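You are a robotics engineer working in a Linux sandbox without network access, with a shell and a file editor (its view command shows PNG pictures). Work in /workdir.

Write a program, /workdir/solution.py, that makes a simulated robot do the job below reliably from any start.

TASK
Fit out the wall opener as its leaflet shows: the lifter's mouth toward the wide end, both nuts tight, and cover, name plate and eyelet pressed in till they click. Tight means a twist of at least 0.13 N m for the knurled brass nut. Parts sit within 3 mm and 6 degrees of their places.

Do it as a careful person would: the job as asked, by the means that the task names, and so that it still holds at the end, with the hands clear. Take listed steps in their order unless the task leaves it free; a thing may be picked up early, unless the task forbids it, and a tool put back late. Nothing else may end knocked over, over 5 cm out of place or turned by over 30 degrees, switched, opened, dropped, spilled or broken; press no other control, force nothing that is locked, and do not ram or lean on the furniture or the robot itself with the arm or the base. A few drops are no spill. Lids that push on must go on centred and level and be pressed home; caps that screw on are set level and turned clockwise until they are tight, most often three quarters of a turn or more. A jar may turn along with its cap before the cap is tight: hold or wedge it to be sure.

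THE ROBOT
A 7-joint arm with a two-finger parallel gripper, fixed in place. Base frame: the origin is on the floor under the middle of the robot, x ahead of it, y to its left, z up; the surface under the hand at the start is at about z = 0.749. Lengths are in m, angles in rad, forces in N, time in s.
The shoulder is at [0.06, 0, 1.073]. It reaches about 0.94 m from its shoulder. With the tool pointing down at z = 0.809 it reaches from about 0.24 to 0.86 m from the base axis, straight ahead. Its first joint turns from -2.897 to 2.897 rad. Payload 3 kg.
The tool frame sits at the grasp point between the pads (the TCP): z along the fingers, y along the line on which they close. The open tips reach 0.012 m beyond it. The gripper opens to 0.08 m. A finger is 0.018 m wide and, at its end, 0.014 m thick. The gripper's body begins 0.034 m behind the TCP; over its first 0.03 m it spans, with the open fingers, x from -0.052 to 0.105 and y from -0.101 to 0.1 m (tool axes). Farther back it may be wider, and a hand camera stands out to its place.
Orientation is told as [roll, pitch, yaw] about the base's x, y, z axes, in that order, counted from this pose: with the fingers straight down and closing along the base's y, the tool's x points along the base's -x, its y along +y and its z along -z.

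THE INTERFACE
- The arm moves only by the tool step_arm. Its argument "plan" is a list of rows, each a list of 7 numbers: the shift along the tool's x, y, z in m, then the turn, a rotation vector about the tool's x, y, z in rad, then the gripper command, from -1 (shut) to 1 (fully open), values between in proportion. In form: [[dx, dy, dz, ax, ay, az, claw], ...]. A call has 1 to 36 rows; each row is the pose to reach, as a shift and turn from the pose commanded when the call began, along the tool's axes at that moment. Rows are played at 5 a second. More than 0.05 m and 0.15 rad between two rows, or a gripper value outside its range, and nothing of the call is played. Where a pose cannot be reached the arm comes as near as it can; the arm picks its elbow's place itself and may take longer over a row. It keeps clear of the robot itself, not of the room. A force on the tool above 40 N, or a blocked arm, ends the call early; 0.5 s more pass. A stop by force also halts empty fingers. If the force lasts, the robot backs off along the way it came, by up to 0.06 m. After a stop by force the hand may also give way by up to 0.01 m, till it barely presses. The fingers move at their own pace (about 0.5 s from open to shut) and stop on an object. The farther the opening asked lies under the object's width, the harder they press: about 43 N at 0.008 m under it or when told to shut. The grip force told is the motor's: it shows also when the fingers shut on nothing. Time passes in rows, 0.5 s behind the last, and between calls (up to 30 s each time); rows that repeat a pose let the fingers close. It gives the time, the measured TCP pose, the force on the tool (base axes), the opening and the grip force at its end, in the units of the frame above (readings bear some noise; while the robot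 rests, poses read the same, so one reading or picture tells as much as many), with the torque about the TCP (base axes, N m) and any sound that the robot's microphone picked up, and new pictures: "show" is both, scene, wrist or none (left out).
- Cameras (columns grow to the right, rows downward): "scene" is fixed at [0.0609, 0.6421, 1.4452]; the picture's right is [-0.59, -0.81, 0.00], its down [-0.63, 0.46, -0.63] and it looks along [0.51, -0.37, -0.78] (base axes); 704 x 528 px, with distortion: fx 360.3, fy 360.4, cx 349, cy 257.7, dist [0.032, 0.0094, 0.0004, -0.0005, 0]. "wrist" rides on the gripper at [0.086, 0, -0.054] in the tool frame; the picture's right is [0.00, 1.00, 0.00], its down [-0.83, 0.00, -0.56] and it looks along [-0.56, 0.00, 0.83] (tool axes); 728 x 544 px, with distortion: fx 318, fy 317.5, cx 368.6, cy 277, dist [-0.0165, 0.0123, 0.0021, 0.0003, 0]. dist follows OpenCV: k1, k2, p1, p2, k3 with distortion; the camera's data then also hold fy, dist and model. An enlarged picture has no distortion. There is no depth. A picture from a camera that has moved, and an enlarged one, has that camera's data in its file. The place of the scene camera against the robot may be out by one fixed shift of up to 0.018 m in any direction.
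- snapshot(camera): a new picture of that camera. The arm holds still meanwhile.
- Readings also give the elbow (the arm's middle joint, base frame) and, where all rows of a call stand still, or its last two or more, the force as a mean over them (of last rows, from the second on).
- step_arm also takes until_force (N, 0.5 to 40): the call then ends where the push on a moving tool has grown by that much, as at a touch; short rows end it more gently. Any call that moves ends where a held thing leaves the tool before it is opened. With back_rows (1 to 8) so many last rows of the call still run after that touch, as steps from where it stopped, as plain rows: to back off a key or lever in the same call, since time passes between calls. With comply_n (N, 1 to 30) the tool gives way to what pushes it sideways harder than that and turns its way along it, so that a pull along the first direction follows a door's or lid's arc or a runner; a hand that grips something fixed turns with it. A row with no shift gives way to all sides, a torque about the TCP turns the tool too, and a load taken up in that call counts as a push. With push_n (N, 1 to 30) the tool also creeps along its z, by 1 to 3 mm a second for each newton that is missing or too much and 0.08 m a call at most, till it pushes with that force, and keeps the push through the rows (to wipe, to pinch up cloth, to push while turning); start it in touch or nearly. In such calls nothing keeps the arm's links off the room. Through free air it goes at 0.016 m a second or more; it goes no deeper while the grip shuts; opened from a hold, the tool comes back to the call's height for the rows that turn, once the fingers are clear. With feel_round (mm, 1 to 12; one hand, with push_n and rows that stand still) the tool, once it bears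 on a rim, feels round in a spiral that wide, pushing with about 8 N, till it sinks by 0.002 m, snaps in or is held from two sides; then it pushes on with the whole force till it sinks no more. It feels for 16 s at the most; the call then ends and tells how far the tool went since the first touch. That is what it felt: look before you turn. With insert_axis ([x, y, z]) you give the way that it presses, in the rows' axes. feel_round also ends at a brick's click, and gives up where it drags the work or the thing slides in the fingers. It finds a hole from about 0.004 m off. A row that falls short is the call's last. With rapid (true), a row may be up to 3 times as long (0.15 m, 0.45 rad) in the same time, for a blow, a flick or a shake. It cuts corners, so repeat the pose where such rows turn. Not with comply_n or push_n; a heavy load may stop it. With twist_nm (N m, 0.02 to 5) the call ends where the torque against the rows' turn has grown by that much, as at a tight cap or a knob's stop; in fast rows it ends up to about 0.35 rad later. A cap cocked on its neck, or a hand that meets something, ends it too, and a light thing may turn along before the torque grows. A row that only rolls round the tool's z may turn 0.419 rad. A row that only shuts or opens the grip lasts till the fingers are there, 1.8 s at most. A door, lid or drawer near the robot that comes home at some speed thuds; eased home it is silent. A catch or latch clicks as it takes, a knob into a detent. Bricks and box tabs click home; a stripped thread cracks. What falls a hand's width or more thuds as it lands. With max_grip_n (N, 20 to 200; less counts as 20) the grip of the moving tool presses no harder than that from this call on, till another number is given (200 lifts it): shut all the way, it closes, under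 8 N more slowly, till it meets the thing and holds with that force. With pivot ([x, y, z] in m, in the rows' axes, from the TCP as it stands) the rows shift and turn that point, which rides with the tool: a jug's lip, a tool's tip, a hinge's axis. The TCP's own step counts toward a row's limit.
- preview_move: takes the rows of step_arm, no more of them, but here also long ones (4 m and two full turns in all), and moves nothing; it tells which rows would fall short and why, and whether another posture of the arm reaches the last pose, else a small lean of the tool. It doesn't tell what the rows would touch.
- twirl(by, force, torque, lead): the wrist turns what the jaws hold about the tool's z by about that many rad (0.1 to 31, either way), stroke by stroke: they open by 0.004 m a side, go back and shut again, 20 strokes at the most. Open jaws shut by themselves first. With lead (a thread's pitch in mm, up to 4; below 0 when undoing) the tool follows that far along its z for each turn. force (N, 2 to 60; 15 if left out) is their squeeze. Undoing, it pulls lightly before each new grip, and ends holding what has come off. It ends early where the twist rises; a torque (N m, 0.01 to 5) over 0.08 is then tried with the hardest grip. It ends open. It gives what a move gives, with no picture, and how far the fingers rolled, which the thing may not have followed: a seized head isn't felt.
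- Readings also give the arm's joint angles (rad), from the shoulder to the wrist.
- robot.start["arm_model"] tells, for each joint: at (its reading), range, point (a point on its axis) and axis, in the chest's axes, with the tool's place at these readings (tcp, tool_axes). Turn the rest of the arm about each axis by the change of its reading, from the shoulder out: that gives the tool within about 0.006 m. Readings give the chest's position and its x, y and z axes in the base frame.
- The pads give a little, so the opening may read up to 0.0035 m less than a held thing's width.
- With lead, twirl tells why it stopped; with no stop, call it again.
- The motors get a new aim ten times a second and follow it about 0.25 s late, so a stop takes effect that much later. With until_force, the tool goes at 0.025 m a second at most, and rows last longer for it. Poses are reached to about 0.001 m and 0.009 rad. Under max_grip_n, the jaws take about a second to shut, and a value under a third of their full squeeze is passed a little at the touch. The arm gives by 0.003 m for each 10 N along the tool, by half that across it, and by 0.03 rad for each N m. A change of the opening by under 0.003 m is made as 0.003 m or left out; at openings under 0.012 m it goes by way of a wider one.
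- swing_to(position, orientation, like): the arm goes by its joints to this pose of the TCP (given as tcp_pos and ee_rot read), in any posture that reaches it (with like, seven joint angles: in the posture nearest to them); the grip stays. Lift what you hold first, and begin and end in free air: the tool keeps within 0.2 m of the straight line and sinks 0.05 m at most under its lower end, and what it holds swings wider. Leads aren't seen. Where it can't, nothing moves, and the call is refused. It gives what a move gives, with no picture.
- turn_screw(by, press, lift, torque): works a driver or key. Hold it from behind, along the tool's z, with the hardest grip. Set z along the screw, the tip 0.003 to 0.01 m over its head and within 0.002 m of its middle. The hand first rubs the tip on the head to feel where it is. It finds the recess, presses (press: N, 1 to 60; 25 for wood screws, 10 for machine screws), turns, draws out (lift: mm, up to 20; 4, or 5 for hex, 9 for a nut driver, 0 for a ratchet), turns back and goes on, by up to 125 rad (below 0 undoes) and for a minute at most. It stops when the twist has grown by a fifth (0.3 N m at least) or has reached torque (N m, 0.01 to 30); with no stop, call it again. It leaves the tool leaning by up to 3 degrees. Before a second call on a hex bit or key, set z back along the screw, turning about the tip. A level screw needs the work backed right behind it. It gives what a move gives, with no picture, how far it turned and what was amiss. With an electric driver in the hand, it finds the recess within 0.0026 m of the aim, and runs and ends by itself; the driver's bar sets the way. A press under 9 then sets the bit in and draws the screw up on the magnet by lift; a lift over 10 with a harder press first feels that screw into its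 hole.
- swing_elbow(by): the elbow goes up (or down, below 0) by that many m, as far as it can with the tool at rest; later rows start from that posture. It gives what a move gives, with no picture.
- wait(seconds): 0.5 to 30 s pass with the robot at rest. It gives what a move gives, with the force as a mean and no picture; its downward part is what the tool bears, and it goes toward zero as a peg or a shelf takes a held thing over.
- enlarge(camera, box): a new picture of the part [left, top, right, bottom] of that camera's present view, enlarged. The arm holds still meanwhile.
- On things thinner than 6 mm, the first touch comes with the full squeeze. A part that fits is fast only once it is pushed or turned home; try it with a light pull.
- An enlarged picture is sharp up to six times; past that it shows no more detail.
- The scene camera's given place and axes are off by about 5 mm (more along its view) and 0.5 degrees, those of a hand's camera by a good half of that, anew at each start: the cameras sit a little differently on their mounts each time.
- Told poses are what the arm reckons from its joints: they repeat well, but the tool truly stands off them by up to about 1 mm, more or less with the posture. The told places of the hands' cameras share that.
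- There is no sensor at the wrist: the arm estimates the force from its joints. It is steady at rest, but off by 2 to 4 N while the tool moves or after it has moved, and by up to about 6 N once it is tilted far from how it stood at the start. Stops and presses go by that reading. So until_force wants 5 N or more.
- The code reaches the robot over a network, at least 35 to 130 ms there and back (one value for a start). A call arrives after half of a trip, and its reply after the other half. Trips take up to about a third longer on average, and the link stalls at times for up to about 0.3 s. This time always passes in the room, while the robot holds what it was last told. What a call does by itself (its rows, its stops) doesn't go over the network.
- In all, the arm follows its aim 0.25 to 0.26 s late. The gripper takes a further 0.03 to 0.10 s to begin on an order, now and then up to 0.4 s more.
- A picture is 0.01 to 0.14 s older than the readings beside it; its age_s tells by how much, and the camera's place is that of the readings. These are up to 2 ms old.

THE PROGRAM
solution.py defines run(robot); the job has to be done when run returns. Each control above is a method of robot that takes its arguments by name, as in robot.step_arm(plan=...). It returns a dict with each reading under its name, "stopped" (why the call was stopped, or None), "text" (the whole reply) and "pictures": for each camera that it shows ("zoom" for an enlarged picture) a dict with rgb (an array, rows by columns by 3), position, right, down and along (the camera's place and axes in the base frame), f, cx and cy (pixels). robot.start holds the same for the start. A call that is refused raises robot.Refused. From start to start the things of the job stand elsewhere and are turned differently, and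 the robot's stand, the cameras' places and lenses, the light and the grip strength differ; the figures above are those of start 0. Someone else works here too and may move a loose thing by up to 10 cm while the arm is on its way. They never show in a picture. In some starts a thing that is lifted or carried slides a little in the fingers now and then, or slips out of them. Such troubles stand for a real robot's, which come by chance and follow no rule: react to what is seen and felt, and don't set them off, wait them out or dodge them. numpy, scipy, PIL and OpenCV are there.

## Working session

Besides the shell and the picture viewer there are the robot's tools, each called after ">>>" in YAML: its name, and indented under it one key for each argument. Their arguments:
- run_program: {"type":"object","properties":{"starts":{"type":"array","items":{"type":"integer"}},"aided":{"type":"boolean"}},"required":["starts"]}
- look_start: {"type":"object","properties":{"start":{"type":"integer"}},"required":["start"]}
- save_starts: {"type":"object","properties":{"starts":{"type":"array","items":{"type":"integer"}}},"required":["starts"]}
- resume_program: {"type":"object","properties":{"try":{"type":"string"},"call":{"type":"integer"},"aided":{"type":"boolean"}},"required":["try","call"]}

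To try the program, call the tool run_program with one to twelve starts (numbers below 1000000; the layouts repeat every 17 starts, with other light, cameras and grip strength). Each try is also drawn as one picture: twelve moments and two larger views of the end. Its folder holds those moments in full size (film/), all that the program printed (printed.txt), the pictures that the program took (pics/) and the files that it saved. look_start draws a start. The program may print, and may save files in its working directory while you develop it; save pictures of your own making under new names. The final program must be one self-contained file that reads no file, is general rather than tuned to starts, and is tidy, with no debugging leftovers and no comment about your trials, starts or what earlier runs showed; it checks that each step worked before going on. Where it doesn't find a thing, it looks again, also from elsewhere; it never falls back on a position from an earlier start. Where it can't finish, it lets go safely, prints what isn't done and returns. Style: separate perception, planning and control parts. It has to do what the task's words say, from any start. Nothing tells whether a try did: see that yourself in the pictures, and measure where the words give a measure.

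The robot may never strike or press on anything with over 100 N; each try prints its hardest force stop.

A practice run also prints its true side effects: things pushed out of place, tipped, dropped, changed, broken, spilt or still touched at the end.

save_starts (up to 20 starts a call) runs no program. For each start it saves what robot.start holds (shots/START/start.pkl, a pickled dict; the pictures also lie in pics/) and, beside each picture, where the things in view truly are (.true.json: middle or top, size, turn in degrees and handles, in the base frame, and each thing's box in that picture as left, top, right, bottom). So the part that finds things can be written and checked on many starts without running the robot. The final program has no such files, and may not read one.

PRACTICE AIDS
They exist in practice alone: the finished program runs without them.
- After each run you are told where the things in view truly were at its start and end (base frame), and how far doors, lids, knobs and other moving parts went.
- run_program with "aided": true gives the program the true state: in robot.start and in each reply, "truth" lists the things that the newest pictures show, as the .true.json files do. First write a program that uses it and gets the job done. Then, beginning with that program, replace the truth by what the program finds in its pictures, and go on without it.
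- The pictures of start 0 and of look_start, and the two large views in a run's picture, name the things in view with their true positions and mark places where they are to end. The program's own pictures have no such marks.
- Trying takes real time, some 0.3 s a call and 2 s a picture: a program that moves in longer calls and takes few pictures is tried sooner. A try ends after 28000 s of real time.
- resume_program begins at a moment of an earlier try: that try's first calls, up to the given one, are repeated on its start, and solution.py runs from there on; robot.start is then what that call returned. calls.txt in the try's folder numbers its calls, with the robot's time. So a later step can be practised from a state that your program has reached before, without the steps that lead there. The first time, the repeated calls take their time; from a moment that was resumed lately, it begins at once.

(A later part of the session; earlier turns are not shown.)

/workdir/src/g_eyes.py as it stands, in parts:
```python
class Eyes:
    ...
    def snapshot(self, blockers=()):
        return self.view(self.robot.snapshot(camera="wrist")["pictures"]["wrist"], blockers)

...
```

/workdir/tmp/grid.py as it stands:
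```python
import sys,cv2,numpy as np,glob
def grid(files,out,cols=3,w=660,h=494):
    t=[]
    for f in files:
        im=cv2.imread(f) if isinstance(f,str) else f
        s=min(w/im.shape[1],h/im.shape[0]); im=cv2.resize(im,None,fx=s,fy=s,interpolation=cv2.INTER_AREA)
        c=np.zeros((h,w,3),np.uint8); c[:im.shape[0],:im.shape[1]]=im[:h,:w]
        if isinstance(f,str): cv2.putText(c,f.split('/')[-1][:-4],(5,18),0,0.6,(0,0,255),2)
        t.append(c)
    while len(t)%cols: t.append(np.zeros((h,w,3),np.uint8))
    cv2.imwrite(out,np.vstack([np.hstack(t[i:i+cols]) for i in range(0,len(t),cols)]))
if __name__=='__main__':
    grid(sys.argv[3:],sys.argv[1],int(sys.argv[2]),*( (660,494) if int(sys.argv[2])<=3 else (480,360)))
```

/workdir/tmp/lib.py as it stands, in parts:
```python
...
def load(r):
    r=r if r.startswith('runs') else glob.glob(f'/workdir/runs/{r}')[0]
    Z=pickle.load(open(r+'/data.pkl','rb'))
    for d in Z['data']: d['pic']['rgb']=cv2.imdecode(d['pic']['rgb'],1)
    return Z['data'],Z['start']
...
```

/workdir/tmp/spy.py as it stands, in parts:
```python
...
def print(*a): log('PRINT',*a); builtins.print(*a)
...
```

```bash
cd /workdir && for r in 020_start0 020_start2 020_start6 020_start7; do echo == $r; grep -A7 "^strokes" runs/$r/log.txt | cut -c1-170; done; python - <<'EOF'
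import pickle
Z=pickle.load(open('/workdir/runs/020_start2/data.pkl','rb'))
print(Z['data'][-3]['o'])
EOF
```

```text
== 020_start0
strokes 0.25 1.06 62 62 62 62 62 62 62 32* 62 45* 27* 62 51* 62 62 62 62 62* 62 22* 62 62 62 62 62 62 62 62 24* 62 62 62 62 62 62 62 62 9* 1* 3*
   #254 step_ 5  549.8 [0.5289, 0.4597, 0.794] [-2.000e-01  1.000e-01  1.202e+02] F [2.3 1.9 1. ] Tz -0.14 0.0194 43.1   
   #255 step_ 8 {'twist_nm': 0.35} 550.8 [0.529, 0.4601, 0.794] [ -0.3   0.  115.6] F [-0.6 -0.5  2.2] Tz -0.19 0.0194 42.3 [ 0.7  0.7  0.1  1.8 -0.1  0.6 -1.2] stopped i
   #256 step_ 5  552.7 [0.5294, 0.4598, 0.7952] [ -0.3   0.  120.1] F [1.9 0.2 2.1] Tz -0.18 0.0194 43.2   
   #257 step_ 8 {'twist_nm': 0.35} 553.7 [0.5295, 0.4597, 0.795] [-3.000e-01 -1.000e-01  1.153e+02] F [2.6 0.3 0.2] Tz -0.03 0.0194 43.1 [ 0.7  0.7  0.1  1.8 -0.1  0.6 -1
   #258 step_ 2  554.9 [0.5292, 0.4594, 0.7945] [ -0.3   0.  115.7] F [0.4 0.2 0.2] Tz 0.08 0.0273 0.0   
   #259 step_ 4  556.2 [0.5294, 0.4599, 0.8353] [-3.000e-01 -1.000e-01  1.157e+02] F [-1.   1.6 -1.3] Tz -0.08 0.0273 0.1   
   #260 enlarge wrist [186, 166, 567, 451] pic 47
--
strokes 0.25 0.27 70 70 70 70 70 70 70 9* 70 70 70 22* 70 70 70 70 70 70 70 70 70 70 70 70 70 70 70 46* 70 21* 70 70 35* 6* 23*
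   #359 step_ 7  823.2 [0.5299, 0.5311, 0.7942] [  0.    0.2 126.3] F [-0.5  0.1  0.6] Tz 0.16 0.0197 43.0   
   #360 step_ 9 {'twist_nm': 0.35} 825.2 [0.5306, 0.5309, 0.7942] [ 0.1  0.  96.1] F [-0.6  1.1  0.5] Tz 0.0 0.0194 42.9 [ 0.8  0.9  0.1  1.5 -0.1  0.8 -0.8] stopped in r
   #361 step_ 8  828.2 [0.5298, 0.5313, 0.7945] [  0.    0.2 126. ] F [-0.7  0.6  1.2] Tz 0.08 0.0197 43.5 [ 0.7  0.9  0.2  1.5 -0.2  0.8 -1.3]  
   #362 step_ 9 {'twist_nm': 0.35} 829.2 [0.53, 0.5312, 0.7945] [  0.    0.2 119.9] F [-3.4 -1.6  4.1] Tz -0.04 0.02 42.8 [ 0.7  0.9  0.1  1.5 -0.2  0.8 -1.2] stopped in 
   #363 step_ 2  830.3 [0.53, 0.5313, 0.7945] [1.000e-01 2.000e-01 1.199e+02] F [-0.8  0.7 -0.6] Tz 0.03 0.027 0.1   
   #364 step_ 4  831.7 [0.53, 0.5311, 0.8347] [  0.    0.2 119.9] F [-0.3 -1.   0.1] Tz -0.13 0.027 0.0   
   #365 enlarge wrist [185, 168, 566, 452] pic 54
== 020_start2
strokes 0.16 1.08 62 62 40* 8* 62 62 62 62 18* 62 34* 41* 62 62 62 62 62 14* 62 62 22* 62 20* 62 62 48* 62 45* 22* 62 62 62 62 62 62 62 62 62 32* 62 23* 25* 3*
   #250 step_ 5  541.2 [0.5291, 0.4619, 0.7941] [ 1.000e-01 -1.000e-01  1.201e+02] F [1.1 1.2 1.2] Tz -0.02 0.0202 22.3   
   #251 step_ 8 {'twist_nm': 0.35} 543.7 [0.5299, 0.4614, 0.794] [-0.1 -0.3 58.3] F [ 4.2 -0.3  0.4] Tz 0.15 0.0197 21.7 [ 0.7  0.7  0.   1.8 -0.   0.6 -0.2]  
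   #252 step_ 12  547.5 [0.5285, 0.4615, 0.7935] [2.000e-01 1.000e-01 1.203e+02] F [ 0.8 -0.3  0.8] Tz -0.04 0.0202 22.0 [ 0.5  0.7  0.2  1.8 -0.3  0.7 -1.2]  
   #253 step_ 8 {'twist_nm': 0.35} 549.0 [0.5293, 0.4618, 0.7938] [ 0.  -0.2 95.5] F [ 1.1 -0.1  0.7] Tz 0.06 0.0197 22.1 [ 0.6  0.7  0.2  1.8 -0.2  0.7 -0.8] stopped in 
   #254 step_ 2  550.1 [0.5293, 0.4618, 0.7938] [ 0.  -0.2 95.5] F [0.3 0.7 0.6] Tz -0.03 0.0265 0.1   
   #255 step_ 4  551.5 [0.5291, 0.4613, 0.8334] [ 0.  -0.2 95.5] F [ 0.4  1.4 -0.3] Tz 0.01 0.0265 0.0   
   #256 enlarge wrist [179, 162, 546, 436] pic 45
--
strokes 0.16 -0.42 47* 70 70 70 70 70 70 70 70 70 70 24* 70 70 70 39* 70 35* 70 70 70 70 70 70 70 70 33* 70 70 70 16* 70 70 17* 28* 1*
   #357 step_ 5  823.1 [0.5285, 0.5322, 0.7936] [ 1.000e-01 -1.000e-01  1.261e+02] F [-0.6  3.2 -0. ] Tz 0.01 0.0197 22.0   
   #358 step_ 9 {'twist_nm': 0.35} 826.7 [0.5293, 0.5318, 0.7938] [ 0.   0.1 56.4] F [1.3 3.  0.3] Tz 0.18 0.0196 21.7 [ 0.9  0.9 -0.1  1.5  0.1  0.8 -0.2]  
   #359 step_ 13  830.7 [0.5288, 0.5317, 0.7939] [-3.000e-01 -1.000e-01  1.263e+02] F [ 0.6  0.5 -1.5] Tz 0.11 0.0197 22.2 [ 0.7  0.9  0.2  1.5 -0.2  0.8 -1.3]  
   #360 step_ 9 {'twist_nm': 0.35} 833.0 [0.5291, 0.5319, 0.7939] [ 0.   0.  56.2] F [ 1.3 -0.7 -0.7] Tz 0.2 0.0196 22.5 [ 0.9  0.9 -0.1  1.5  0.1  0.8 -0.2]  
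   #361 step_ 2  834.2 [0.5292, 0.5319, 0.7939] [ 0.   0.1 56.2] F [ 1.  -0.5 -0.6] Tz 0.06 0.0265 0.1   
   #362 step_ 4  835.6 [0.5289, 0.5318, 0.8333] [ 0.   0.1 56.2] F [ 1.8  1.8 -0.4] Tz 0.02 0.0265 0.1   
   #363 enlarge wrist [179, 162, 547, 436] pic 52
== 020_start6
strokes 0.16 1.05 62 62 62 14* 62 62 62 62 62 62 62 62 62 62 62 62 62 62 62 62 62 62 62 23* 62 62 62 62 62 62 62 62 62 62 62 30* 10* 17*
   #258 step_ 7  564.1 [0.6288, 0.4612, 0.795] [-1.000e-01 -1.000e-01  1.208e+02] F [2.5 1.2 1.2] Tz 0.2 0.0201 22.1   
   #259 step_ 8 {'twist_nm': 0.35} 567.5 [0.6297, 0.4616, 0.7952] [ 0.1 -0.2 59. ] F [5.  3.4 2. ] Tz 0.31 0.0198 21.8 [ 0.7  0.9 -0.   1.4  0.   0.8 -0.4]  
   #260 step_ 12  571.3 [0.6287, 0.4614, 0.7951] [-1.000e-01 -3.000e-01  1.211e+02] F [ 3.3 -0.1  1.9] Tz 0.13 0.0201 21.8 [ 0.6  0.9  0.2  1.4 -0.2  0.8 -1.3]  
   #261 step_ 8 {'twist_nm': 0.35} 573.9 [0.6292, 0.4606, 0.7951] [ 0.2  0.1 59.1] F [ 2.7 -2.3  2.1] Tz 0.28 0.0198 22.2 [ 0.7  0.9 -0.   1.4  0.   0.8 -0.4]  
   #262 step_ 2  575.1 [0.6287, 0.4618, 0.7951] [ 0.2  0.1 59. ] F [ 1.1 -0.2  1.4] Tz 0.03 0.0266 0.0   
   #263 step_ 4  576.5 [0.6288, 0.4613, 0.8356] [ 0.2  0.1 59. ] F [1.9 1.3 1. ] Tz 0.05 0.0266 0.1   
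   #264 enlarge wrist [191, 167, 551, 436] pic 52
--
strokes 0.16 -0.77 70 70 70 57* 70 70 70 70 70 70 70 70 70 70 70 70 70 24* 70 70 70 70 70 70 70 70 70 70 70 70 70 14* 17* 55*
   #361 step_ 11  842.5 [0.6296, 0.5336, 0.7952] [ -0.2   0.2 124.5] F [2.3 0.1 1.2] Tz 0.14 0.0201 22.1 [ 0.7  1.1  0.1  1.  -0.1  1.  -1.4]  
   #362 step_ 9 {'twist_nm': 0.35} 846.1 [0.6301, 0.533, 0.7952] [-0.1 -0.2 54.3] F [ 1.9 -1.2  2.4] Tz 0.22 0.0201 21.6 [ 0.8  1.1 -0.1  1.   0.1  1.  -0.2]  
   #363 step_ 13  849.9 [0.6297, 0.5337, 0.7956] [ -0.3  -0.3 124.2] F [0.3 2.3 2.1] Tz 0.09 0.0201 22.2 [ 0.7  1.1  0.1  1.  -0.1  1.  -1.4]  
   #364 step_ 9 {'twist_nm': 0.35} 853.1 [0.6302, 0.5336, 0.7955] [-0.1 -0.1 54.6] F [3.4 0.4 2.4] Tz 0.27 0.0201 21.5 [ 0.8  1.1 -0.1  1.   0.1  1.  -0.2]  
   #365 step_ 2  854.1 [0.6296, 0.534, 0.795] [ 0.  -0.1 54.3] F [1.6 0.9 2. ] Tz 0.09 0.027 0.1   
   #366 step_ 4  855.5 [0.6298, 0.5339, 0.8348] [ 0.  -0.2 54.3] F [2.  1.6 2. ] Tz -0.01 0.027 0.1   
   #367 enlarge wrist [191, 167, 553, 438] pic 59
== 020_start7
strokes 0.18 0.86 60 15* 60 60 60 47* 60 60 60 12* 60 60 60 60 60 60 46* 60 60 60 33* 60 60 60 45* 60 60 24* 36* 60 60 60 60 60* 60 60 60 60 30* 7* 6*
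   #268 step_ 5  557.5 [0.579, 0.5591, 0.794] [ 0.000e+00 -1.000e-01  1.212e+02] F [1.5 0.9 0.1] Tz -0.1 0.0198 25.3   
   #269 step_ 8 {'twist_nm': 0.35} 560.8 [0.5799, 0.5596, 0.794] [ 0.2 -0.2 61.3] F [ 3.2  4.5 -0.5] Tz -0.16 0.0201 24.7 [ 0.8  1.1  0.1  1.1 -0.1  0.9 -0.2]  
   #270 step_ 12  565.2 [0.5792, 0.5593, 0.7933] [  0.    0.2 121.2] F [-0.1  1.7  0.2] Tz -0.06 0.0201 25.0 [ 0.7  1.1  0.2  1.1 -0.3  1.  -1.2]  
   #271 step_ 8 {'twist_nm': 0.35} 567.7 [0.5795, 0.5591, 0.7935] [-0.1  0.2 61. ] F [2.6 2.  0.3] Tz 0.11 0.0201 24.8 [ 0.8  1.1  0.1  1.1 -0.1  1.  -0.2]  
   #272 step_ 2  568.7 [0.5791, 0.5594, 0.7935] [-0.1  0.2 60.9] F [0.2 2.  0.3] Tz 0.02 0.027 0.0   
   #273 step_ 4  570.0 [0.5793, 0.5592, 0.8331] [-0.1  0.2 60.9] F [0.  1.7 0.5] Tz -0.07 0.027 0.0   
   #274 enlarge wrist [183, 162, 560, 444] pic 52
--
strokes 0.18 1.25 16* 18* 14* 15* 16* 17* 18* 62 18* 18* 16*
   #310 step_ 7  636.0 [0.5799, 0.5588, 0.7946] [0.000e+00 1.000e-01 1.205e+02] F [-0.3  0.9  0. ] Tz -0.12 0.0201 24.9   
   #311 step_ 8 {'twist_nm': 0.35} 637.4 [0.5798, 0.5588, 0.7946] [  0.    0.  102.8] F [ 0.   1.1 -0.6] Tz -0.14 0.0198 25.7 [ 0.8  1.1  0.1  1.1 -0.1  1.  -0.9] stopped
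   #312 step_ 7  640.2 [0.5804, 0.5588, 0.7943] [0.000e+00 1.000e-01 1.202e+02] F [-0.1  2.2  0.2] Tz -0.14 0.0201 24.5   
   #313 step_ 8 {'twist_nm': 0.35} 641.5 [0.5799, 0.559, 0.7943] [0.000e+00 1.000e-01 1.013e+02] F [-0.5  0.3  0.2] Tz 0.12 0.0198 25.0 [ 0.8  1.1  0.1  1.1 -0.1  1.  -0.
   #314 step_ 2  642.6 [0.5799, 0.5591, 0.7945] [  0.   0. 101.] F [-0.5  1.3 -0.4] Tz -0.08 0.0266 0.0   
   #315 step_ 4  644.0 [0.5796, 0.5591, 0.834] [  0.   0. 101.] F [0.3 0.9 0.1] Tz -0.04 0.0266 0.1   
   #316 enlarge wrist [181, 159, 558, 440] pic 55
--
strokes 0.18 0.31 64 64 64 64 34* 64 64 64 64 64 64 64 64 17* 64 64 64 64 64 64 64 64 64 64 64 64 64 64 64 64 64 51* 64 64 24* 23* 25*
   #421 step_ 8  925.4 [0.5805, 0.6321, 0.7952] [  0.  -15.1 107.9] F [-0.2  1.7  0.5] Tz -0.09 0.0201 24.9 [ 0.7  1.3  0.3  0.8 -0.   1.  -1.1]  
   #422 step_ 8 {'twist_nm': 0.35} 928.8 [0.5807, 0.6325, 0.7953] [  0.1 -15.2  44.3] F [-0.4  1.3 -0.9] Tz -0.05 0.0198 25.1 [ 0.9  1.1 -0.1  1.1  0.   0.7  0.1]  
   #423 step_ 12  932.5 [0.5801, 0.6323, 0.7951] [ 1.000e-01 -1.500e+01  1.081e+02] F [0.2 0.9 0.4] Tz -0.09 0.0201 25.2 [ 0.7  1.3  0.3  0.8 -0.1  1.  -1.1]  
   #424 step_ 8 {'twist_nm': 0.35} 935.5 [0.5806, 0.6326, 0.7953] [  0.1 -15.2  44.3] F [ 0.8  1.2 -1.3] Tz -0.09 0.0198 24.1 [ 0.9  1.1 -0.   1.1  0.   0.7  0.1]  
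   #425 step_ 2  937.4 [0.5803, 0.6318, 0.7955] [  0.1 -15.2  43.8] F [-0.1  1.3  0.1] Tz 0.0 0.0266 0.0   
   #426 step_ 4  938.7 [0.5807, 0.6316, 0.8346] [  0.1 -15.2  43.7] F [0.  2.7 0. ] Tz -0.23 0.0266 0.1   
   #427 enlarge wrist [172, 126, 572, 424] pic 63
{'stopped': None, 'text': "clock: 600.6\ntcp_pos: [0.5286, 0.5318, 0.8343]\nee_rot: [0.002, -0.004, 2.199]\ncontact_force: [-1.8, 0.6, -0.4]\nmean force: [-1.81, 0.59, -0.4]\nft_torque: [-0.01, -0.24, 0.05]\nfinger_gap: 0.0265\ngrip_force: 0.0\njoint angles: [0.829, 0.784, 0.023, 1.525, -0.016, 0.834, -1.342]\nelbow: [0.2488, 0.2089, 1.2389]\njoints allow a turn about the tool's z of: [3.84, -2.618]\nchest position: [-0.0001, 0.0001, 1.0731]\nchest axes: [[1.0, 0.0, 0.0], [0.0, 1.0, 0.0], [0.0, 0.0, 1.0]]", 'clock': 600.6, 'tcp_pos': [0.5286, 0.5318, 0.8343], 'ee_rot': [0.002, -0.004, 2.199], 'contact_force': [-1.8, 0.6, -0.4], 'mean force': [-1.81, 0.59, -0.4], 'ft_torque': [-0.01, -0.24, 0.05], 'finger_gap': 0.0265, 'grip_force': 0.0, 'joint angles': [0.829, 0.784, 0.023, 1.525, -0.016, 0.834, -1.342], 'elbow': [0.2488, 0.2089, 1.2389], "joints allow a turn about the tool's z of": [3.84, -2.618], 'chest position': [-0.0001, 0.0001, 1.0731], 'chest axes': [[1.0, 0.0, 0.0], [0.0, 1.0, 0.0], [0.0, 0.0, 1.0]], 'truth': [{'name': 'pot magnet', 'centre': [0.53, 0.407, 0.759], 'size': [0.025, 0.025, 0.01], 'yaw': 64.0, 'tilt': 0, 'foot_top_z': [0.754, 0.764]}, {'name': 'hooded iron lifter', 'centre': [0.529, 0.496, 0.781], 'size': [0.096, 0.042, 0.024], 'yaw': -90.0, 'tilt': 0, 'foot_top_z': [0.769, 0.793]}, {'name': 'walnut magnet cover', 'centre': [0.53, 0.408, 0.772], 'size': [0.04, 0.04, 0.016], 'yaw': -92.0, 'tilt': 0, 'foot_top_z': [0.764, 0.78]}, {'name': 'green name plate', 'centre': [0.53, 0.352, 0.771], 'size':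 [0.026, 0.06, 0.014], 'yaw': -90.0, 'tilt': 0, 'foot_top_z': [0.764, 0.778]}, {'name': 'brass hanging eyelet', 'centre': [0.529, 0.577, 0.769], 'size': [0.024, 0.024, 0.016], 'yaw': 103.0, 'tilt': 0, 'foot_top_z': [0.761, 0.777]}, {'name': 'knurled brass nut', 'centre': [0.53, 0.46, 0.783], 'size': [0.021, 0.02, 0.017], 'yaw': -117.0, 'tilt': 0, 'foot_top_z': [0.775, 0.792]}, {'name': 'knurled brass nut', 'centre': [0.529, 0.532, 0.789], 'size': [0.021, 0.02, 0.017], 'yaw': -94.0, 'tilt': 0, 'foot_top_z': [0.781, 0.798]}, {'name': 'opener plaque', 'centre': [0.53, 0.46, 0.766], 'size': [0.28, 0.146, 0.032], 'yaw': -90.0, 'tilt': 0, 'foot_top_z': [0.75, 0.782]}, {'name': 'leaflet', 'centre': [0.791, 0.468, 0.873], 'size': [0.42, 0.193, 0.265], 'yaw': -90.0, 'tilt': 0, 'foot_top_z': [0.74, 1.005]}, {'name': 'cherry pocket opener', 'centre': [0.435, 0.825, 0.749], 'size': [0.128, 0.049, 0.019], 'yaw': -87.0, 'tilt': 0, 'foot_top_z': [0.74, 0.759]}, {'name': 'shipping label', 'centre': [0.555, 0.84, 0.815], 'size': [0.076, 0.114, 0.0], 'yaw': -90.0, 'tilt': 0, 'foot_top_z': [0.814, 0.816]}, {'name': 'label feeder', 'centre': [0.581, 0.84, 0.777], 'size': [0.12, 0.118, 0.075], 'yaw': -90.0, 'tilt': 0, 'foot_top_z': [0.74, 0.815]}, {'name': 'blue fixings pack', 'centre': [0.335, 0.78, 0.755], 'size': [0.045, 0.07, 0.03], 'yaw': -95.0, 'tilt': 0, 'foot_top_z': [0.74, 0.77]}, {'name': 'caddy cross divider', 'centre': [0.565, 0.205, 0.779], 'size': [0.131, 0.006, 0.069], 'yaw': 0.0, 'tilt': 0, 'foot_top_z': [0.745, 0.814]}, {'name': 'caddy end panel', 'centre': [0.385, 0.205, 0.808], 'size': [0.176, 0.009, 0.127], 'yaw': 0.0, 'tilt': 0, 'foot_top_z': [0.745, 0.872]}, {'name': 'caddy end panel', 'centre': [0.543, 0.16, 0.808], 'size': [0.176, 0.009, 0.127], 'yaw': 0.0, 'tilt': 0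, 'foot_top_z': [0.745, 0.872]}]}
```

```bash
cd /workdir && cat tmp/run3.py | head -60; grep -n "twist_nm" runs/020_start0/log.txt | sed -n '35,40p' | cut -c1-160; sed -n '240,252p' runs/020_start0/calls.txt | cut -c1-150; python - <<'EOF'
exec(open('/workdir/tmp/lib.py').read())
D,s=load('020_start7')
for i in range(49,len(D)):
    print(i,D[i]['n'],[(t['centre'],t['yaw']) for t in D[i]['truth'] or [] if 'nut' in t['name'].split()])
EOF
```

```text
import numpy as np
from scipy.spatial.transform import Rotation
def run(robot):
    S={'o':robot.start}
    P0=np.array(robot.start['tcp_pos'])
    def show(tag,o):
        S['o']=o
        print(tag,o['clock'],((np.array(o['tcp_pos'])-P0)*1e3).round(1),o.get('mean force',o['contact_force']),o['finger_gap'],(o['stopped'] or '')[:75],o.get('the tool went since the first touch',''),o.get('heard',''))
    R=Rotation.from_euler('xyz',robot.start['ee_rot']).as_matrix()@np.diag([-1,1,-1.])
    axis=R.T@[0,0,-1.]
    def go(p):
        d=R.T@(P0+np.array(p)*1e-3-S['o']['tcp_pos'])
        S['o']=robot.step_arm(plan=[[*d,0,0,0,-1]]*2)
    def up(): S['o']=robot.step_arm(plan=[[*(-axis*0.005),0,0,0,-1]]*2)
    def push(tag): show(tag,robot.step_arm(plan=[[*(axis*0.002*k),0,0,0,-1] for k in range(1,7)],until_force=6))
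    for dx,dy in ((0,0),(1,0),(2,0),(3,0),(-1,0),(-2,0),(-3,0),(0,1.5),(0,-1.5),(0,3),(0,-3)):
        up(); go((dx,dy,5)); push('push %s %s'%(dx,dy))
    for dx,dy in ((0,0),(2.5,0),(0,-2.5),(-1.5,1.5)):
        up(); go((dx,dy,5)); push('push %s %s'%(dx,dy))
        show('  feel',robot.step_arm(plan=[[0,0,0,0,0,0,-1]]*3,push_n=8,feel_round=3,insert_axis=axis.tolist()))
330:   #243 step_ 8 {'twist_nm': 0.25} 524.4 [0.5296, 0.4595, 0.7954] [ 0.  -0.1 58. ] F [ 0.  -0.7  0.8] Tz 0.01 0.0197 43.0 [ 0.9  0.7 -0.1  1.8  0.1  0.7 -0.
332:   #245 step_ 8 {'twist_nm': 0.25} 530.4 [0.5296, 0.4597, 0.7953] [ 0.   0.1 58.3] F [-0.1 -0.2  1.2] Tz 0.0 0.0197 43.6 [ 0.9  0.7 -0.1  1.8  0.1  0.7 -0.3
334:   #247 step_ 8 {'twist_nm': 0.25} 536.1 [0.5293, 0.4598, 0.795] [ 0.2 -0.2 58.3] F [ 0.   1.4 -0.5] Tz 0.11 0.0194 42.9 [ 0.9  0.7 -0.1  1.8  0.1  0.7 -0.3
336:   #249 step_ 8 {'twist_nm': 0.25} 540.9 [0.5294, 0.4596, 0.7951] [ 0.000e+00 -1.000e-01  1.107e+02] F [0.7 2.7 0.2] Tz -0.32 0.0197 43.0 [ 0.7  0.7  0.1  1
338:   #251 step_ 8 {'twist_nm': 0.25} 544.2 [0.5303, 0.4597, 0.7951] [  0.    0.  118.6] F [-0.6  0.3  0.9] Tz 0.09 0.0194 42.6 [ 0.7  0.7  0.1  1.8 -0.1  0.7 
340:   #253 step_ 8 {'twist_nm': 0.25} 547.4 [0.53, 0.4595, 0.7956] [-1.00e-01  0.00e+00  1.17e+02] F [ 1.2  2.7 -0.9] Tz -0.09 0.0194 42.8 [ 0.7  0.7  0.1  1.8
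240 516.3 s step_arm
241 518.5 s step_arm
242 522.2 s step_arm
243 524.4 s step_arm
244 528.2 s step_arm
245 530.4 s step_arm
246 533.9 s step_arm
247 536.1 s step_arm
248 539.9 s step_arm
249 540.9 s step_arm
250 543.3 s step_arm
251 544.2 s step_arm
252 546.5 s step_arm
49 171 [([0.581, 0.558, 0.802], -157.0), ([0.418, 0.437, 0.748], 157.0)]
50 178 [([0.579, 0.561, 0.789], 137.0), ([0.418, 0.437, 0.748], 157.0)]
51 183 [([0.579, 0.561, 0.789], 137.0), ([0.418, 0.437, 0.748], 157.0)]
52 274 [([0.58, 0.559, 0.783], 179.0), ([0.418, 0.437, 0.748], 157.0)]
53 280 [([0.58, 0.559, 0.783], 179.0), ([0.418, 0.437, 0.748], 157.0)]
54 285 [([0.58, 0.559, 0.783], 179.0), ([0.418, 0.437, 0.748], 157.0)]
55 316 [([0.58, 0.56, 0.783], 177.0), ([0.418, 0.437, 0.748], 157.0)]
56 320 [([0.58, 0.56, 0.783], 177.0), ([0.418, 0.437, 0.748], 157.0)]
57 321 [([0.58, 0.56, 0.783], 177.0), ([0.418, 0.437, 0.748], 157.0)]
58 325 [([0.58, 0.56, 0.783], 177.0), ([0.418, 0.437, 0.748], 157.0)]
59 330 [([0.58, 0.56, 0.783], 177.0), ([0.58, 0.63, 0.803], -95.0)]
60 332 [([0.58, 0.56, 0.783], 177.0), ([0.58, 0.633, 0.802], -95.0)]
61 339 [([0.58, 0.56, 0.783], 178.0), ([0.58, 0.632, 0.789], -177.0)]
62 344 [([0.58, 0.56, 0.783], 178.0), ([0.58, 0.632, 0.789], -177.0)]
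63 427 [([0.58, 0.56, 0.783], 178.0), ([0.58, 0.632, 0.783], -133.0)]
64 431 [([0.58, 0.56, 0.783], 178.0), ([0.58, 0.632, 0.783], -133.0)]
```

```bash
cd /workdir && cat > solution.py <<'EOF'
import numpy as np
def run(robot):
    def nut():
        o=robot.snapshot(camera='wrist')
        return [(t['centre'][2],t['yaw']) for t in o['truth'] if t['name']=='knurled brass nut' and t['centre'][2]>0.77]
    S={'yaw':robot.start['ee_rot'][2]}
    top=S['yaw']+np.radians(62)
    OPEN=2*27/80-1
    def regrip(g):
        a=top-S['yaw']; n=int(abs(a)/0.14)+1
        rows=[[0,0,0,0,0,0,OPEN]]+[[0,0,0,0,0,-a*(k+1)/n,OPEN] for k in range(n)]+[[0,0,0,0,0,-a,-1]]*2
        o=robot.step_arm(plan=rows,max_grip_n=g); S['yaw']=top; return o
    def stroke(deg,step=0.14,**k):
        a=np.radians(deg); n=int(abs(a)/step)+1
        o=robot.step_arm(plan=[[0,0,0,0,0,a*(j+1)/n,-1] for j in range(n)],**k)
        S['yaw']=o['ee_rot'][2] if o['stopped'] else S['yaw']-a
        return o
    def show(tag,r,o): print(tag,'grip',r['grip_force'],'turned',round(np.degrees(top-o['ee_rot'][2]),1),'Tz',r['ft_torque'][2],o['ft_torque'][2],(o['stopped'] or '')[:30],o.get('heard',''),nut())
    print(nut())
    for g in (20,20,20,20,25,25,30,30,36,36,200,200):
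        r=regrip(g); show('slip',r,stroke(50))
    for k in range(5):
        r=regrip(200); show('twist.25',r,stroke(50,twist_nm=0.25))
    for k in range(3):
        r=regrip(200); show('twist.25 slow',r,stroke(30,0.04,twist_nm=0.25))
    for g in (20,25,30,200):
        r=regrip(g); show('reverse',r,stroke(-8))
EOF
```

```text
(no output)
```

>>> resume_program:
  try: "020_start0"
  call: 245
  aided: true

```text
start 0: the program ran to its end; ended at 635 s after 73 calls; force stops 0; side effects: wo nut0 is still touched; picture: runs/021_start0/film.png
truly, at the start (base frame, m): pot magnet middle [0.297, 0.403, 0.745], turned 110.0 degrees; hooded iron lifter middle [0.342, 0.674, 0.752], turned -149.0 degrees; walnut magnet cover middle [0.305, 0.309, 0.748], turned -168.0 degrees; green name plate middle [0.412, 0.479, 0.747], turned -25.0 degrees; brass hanging eyelet middle [0.355, 0.505, 0.748], turned 86.0 degrees; knurled brass nut middle [0.372, 0.36, 0.748], turned -114.0 degrees; knurled brass nut middle [0.356, 0.449, 0.748], turned 123.0 degrees; caddy end panel middle [0.385, 0.205, 0.808], turned 0.0 degrees; caddy cross divider middle [0.363, 0.16, 0.779], turned 0.0 degrees; pine slat middle [0.45, 0.04, 0.758], turned -90.0 degrees; pine slat middle [0.45, 0.078, 0.758], turned -90.0 degrees; walnut slat middle [0.45, 0.003, 0.758], turned -90.0 degrees; caddy end panel middle [0.543, 0.16, 0.808], turned 0.0 degrees; pine slat middle [0.45, 0.115, 0.758], turned -90.0 degrees; walnut slat middle [0.45, -0.035, 0.758], turned -90.0 degrees; pine slat middle [0.45, -0.072, 0.758], turned -90.0 degrees
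truly, at the end (base frame, m): hooded iron lifter middle [0.53, 0.497, 0.781], turned -90.0 degrees; walnut magnet cover middle [0.531, 0.408, 0.772], turned -180.0 degrees; green name plate middle [0.531, 0.352, 0.771], turned -90.0 degrees; brass hanging eyelet middle [0.529, 0.577, 0.769], turned 75.0 degrees; knurled brass nut middle [0.53, 0.46, 0.783], turned -92.0 degrees; knurled brass nut middle [0.356, 0.449, 0.748], turned 123.0 degrees; opener plaque middle [0.53, 0.46, 0.766], turned -89.0 degrees; leaflet middle [0.792, 0.459, 0.873], turned -88.0 degrees; caddy cross divider middle [0.565, 0.205, 0.779], turned 0.0 degrees; caddy end panel middle [0.385, 0.205, 0.808], turned 0.0 degrees; caddy end panel middle [0.543, 0.16, 0.808], turned 0.0 degrees; caddy cross divider middle [0.363, 0.16, 0.779], turned 0.0 degrees; pine slat middle [0.45, 0.115, 0.758], turned -90.0 degrees; cherry pocket opener middle [0.435, 0.825, 0.749], turned -87.0 degrees; blue fixings pack middle [0.335, 0.78, 0.755], turned -95.0 degrees; shipping label middle [0.555, 0.84, 0.815], turned -90.0 degrees
truly, parts that move: brown carton right bottom flap turns from 90 (shut) to 0 (open) degrees: -0 at the start, -0 to -0 on the way, -0 at the end; brown carton right wall turns from 90 (shut) to 0 (open) degrees: 2 at the start, 2 to 2 on the way, 2 at the end; brown carton back bottom flap turns from 90 (shut) to 0 (open) degrees: 0 at the start, 0 to 0 on the way, 0 at the end
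[(0.784, -28.0)]
slip grip 20.5 turned 49.9 Tz -0.05 -0.02   [(0.783, -75.0)]
slip grip 20.9 turned 50.1 Tz 0.13 0.08   [(0.783, -89.0)]
slip grip 21.0 turned 50.3 Tz 0.09 -0.07   [(0.783, -89.0)]
slip grip 21.0 turned 50.1 Tz 0.06 -0.09   [(0.783, -90.0)]
slip grip 25.1 turned 50.3 Tz 0.05 -0.03   [(0.783, -91.0)]
slip grip 25.3 turned 50.3 Tz -0.04 0.21   [(0.783, -92.0)]
slip grip 25.1 turned 50.3 Tz 0.42 0.25   [(0.783, -93.0)]
slip grip 26.8 turned 50.1 Tz 0.05 0.0   [(0.783, -94.0)]
slip grip 32.1 turned 49.9 Tz -0.06 0.16   [(0.783, -97.0)]
slip grip 33.1 turned 49.8 Tz 0.1 0.28   [(0.783, -97.0)]
slip grip 43.3 turned 49.6 Tz -0.04 0.31   [(0.783, -102.0)]
slip grip 43.0 turned 49.4 Tz -0.02 0.41   [(0.783, -103.0)]
twist.25 grip 43.1 turned 7.9 Tz -0.09 -0.14 stopped in row 3: the torque g  [(0.783, -102.0)]
twist.25 grip 43.1 turned 5.9 Tz -0.22 -0.05 stopped in row 3: the torque g  [(0.783, -102.0)]
twist.25 grip 43.9 turned 7.7 Tz 0.0 0.0 stopped in row 3: the torque g  [(0.783, -102.0)]
twist.25 grip 43.0 turned 6.7 Tz -0.13 -0.02 stopped in row 3: the torque g  [(0.783, -101.0)]
twist.25 grip 42.8 turned 5.1 Tz -0.21 -0.07 stopped in row 3: the torque g  [(0.783, -101.0)]
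twist.25 slow grip 42.5 turned 5.9 Tz -0.01 0.0 stopped in row 4: the torque g  [(0.783, -100.0)]
twist.25 slow grip 43.2 turned 3.3 Tz -0.19 -0.02 stopped in row 3: the torque g  [(0.783, -100.0)]
twist.25 slow grip 43.1 turned 4.6 Tz -0.14 -0.09 stopped in row 3: the torque g  [(0.783, -100.0)]
reverse grip 20.9 turned -8.1 Tz -0.1 -0.28   [(0.783, -99.0)]
reverse grip 25.2 turned -7.7 Tz -0.1 -0.23   [(0.783, -99.0)]
reverse grip 27.3 turned -7.8 Tz -0.06 -0.22   [(0.783, -99.0)]
reverse grip 43.1 turned -7.7 Tz 0.19 -0.25   [(0.783, -92.0)]
```

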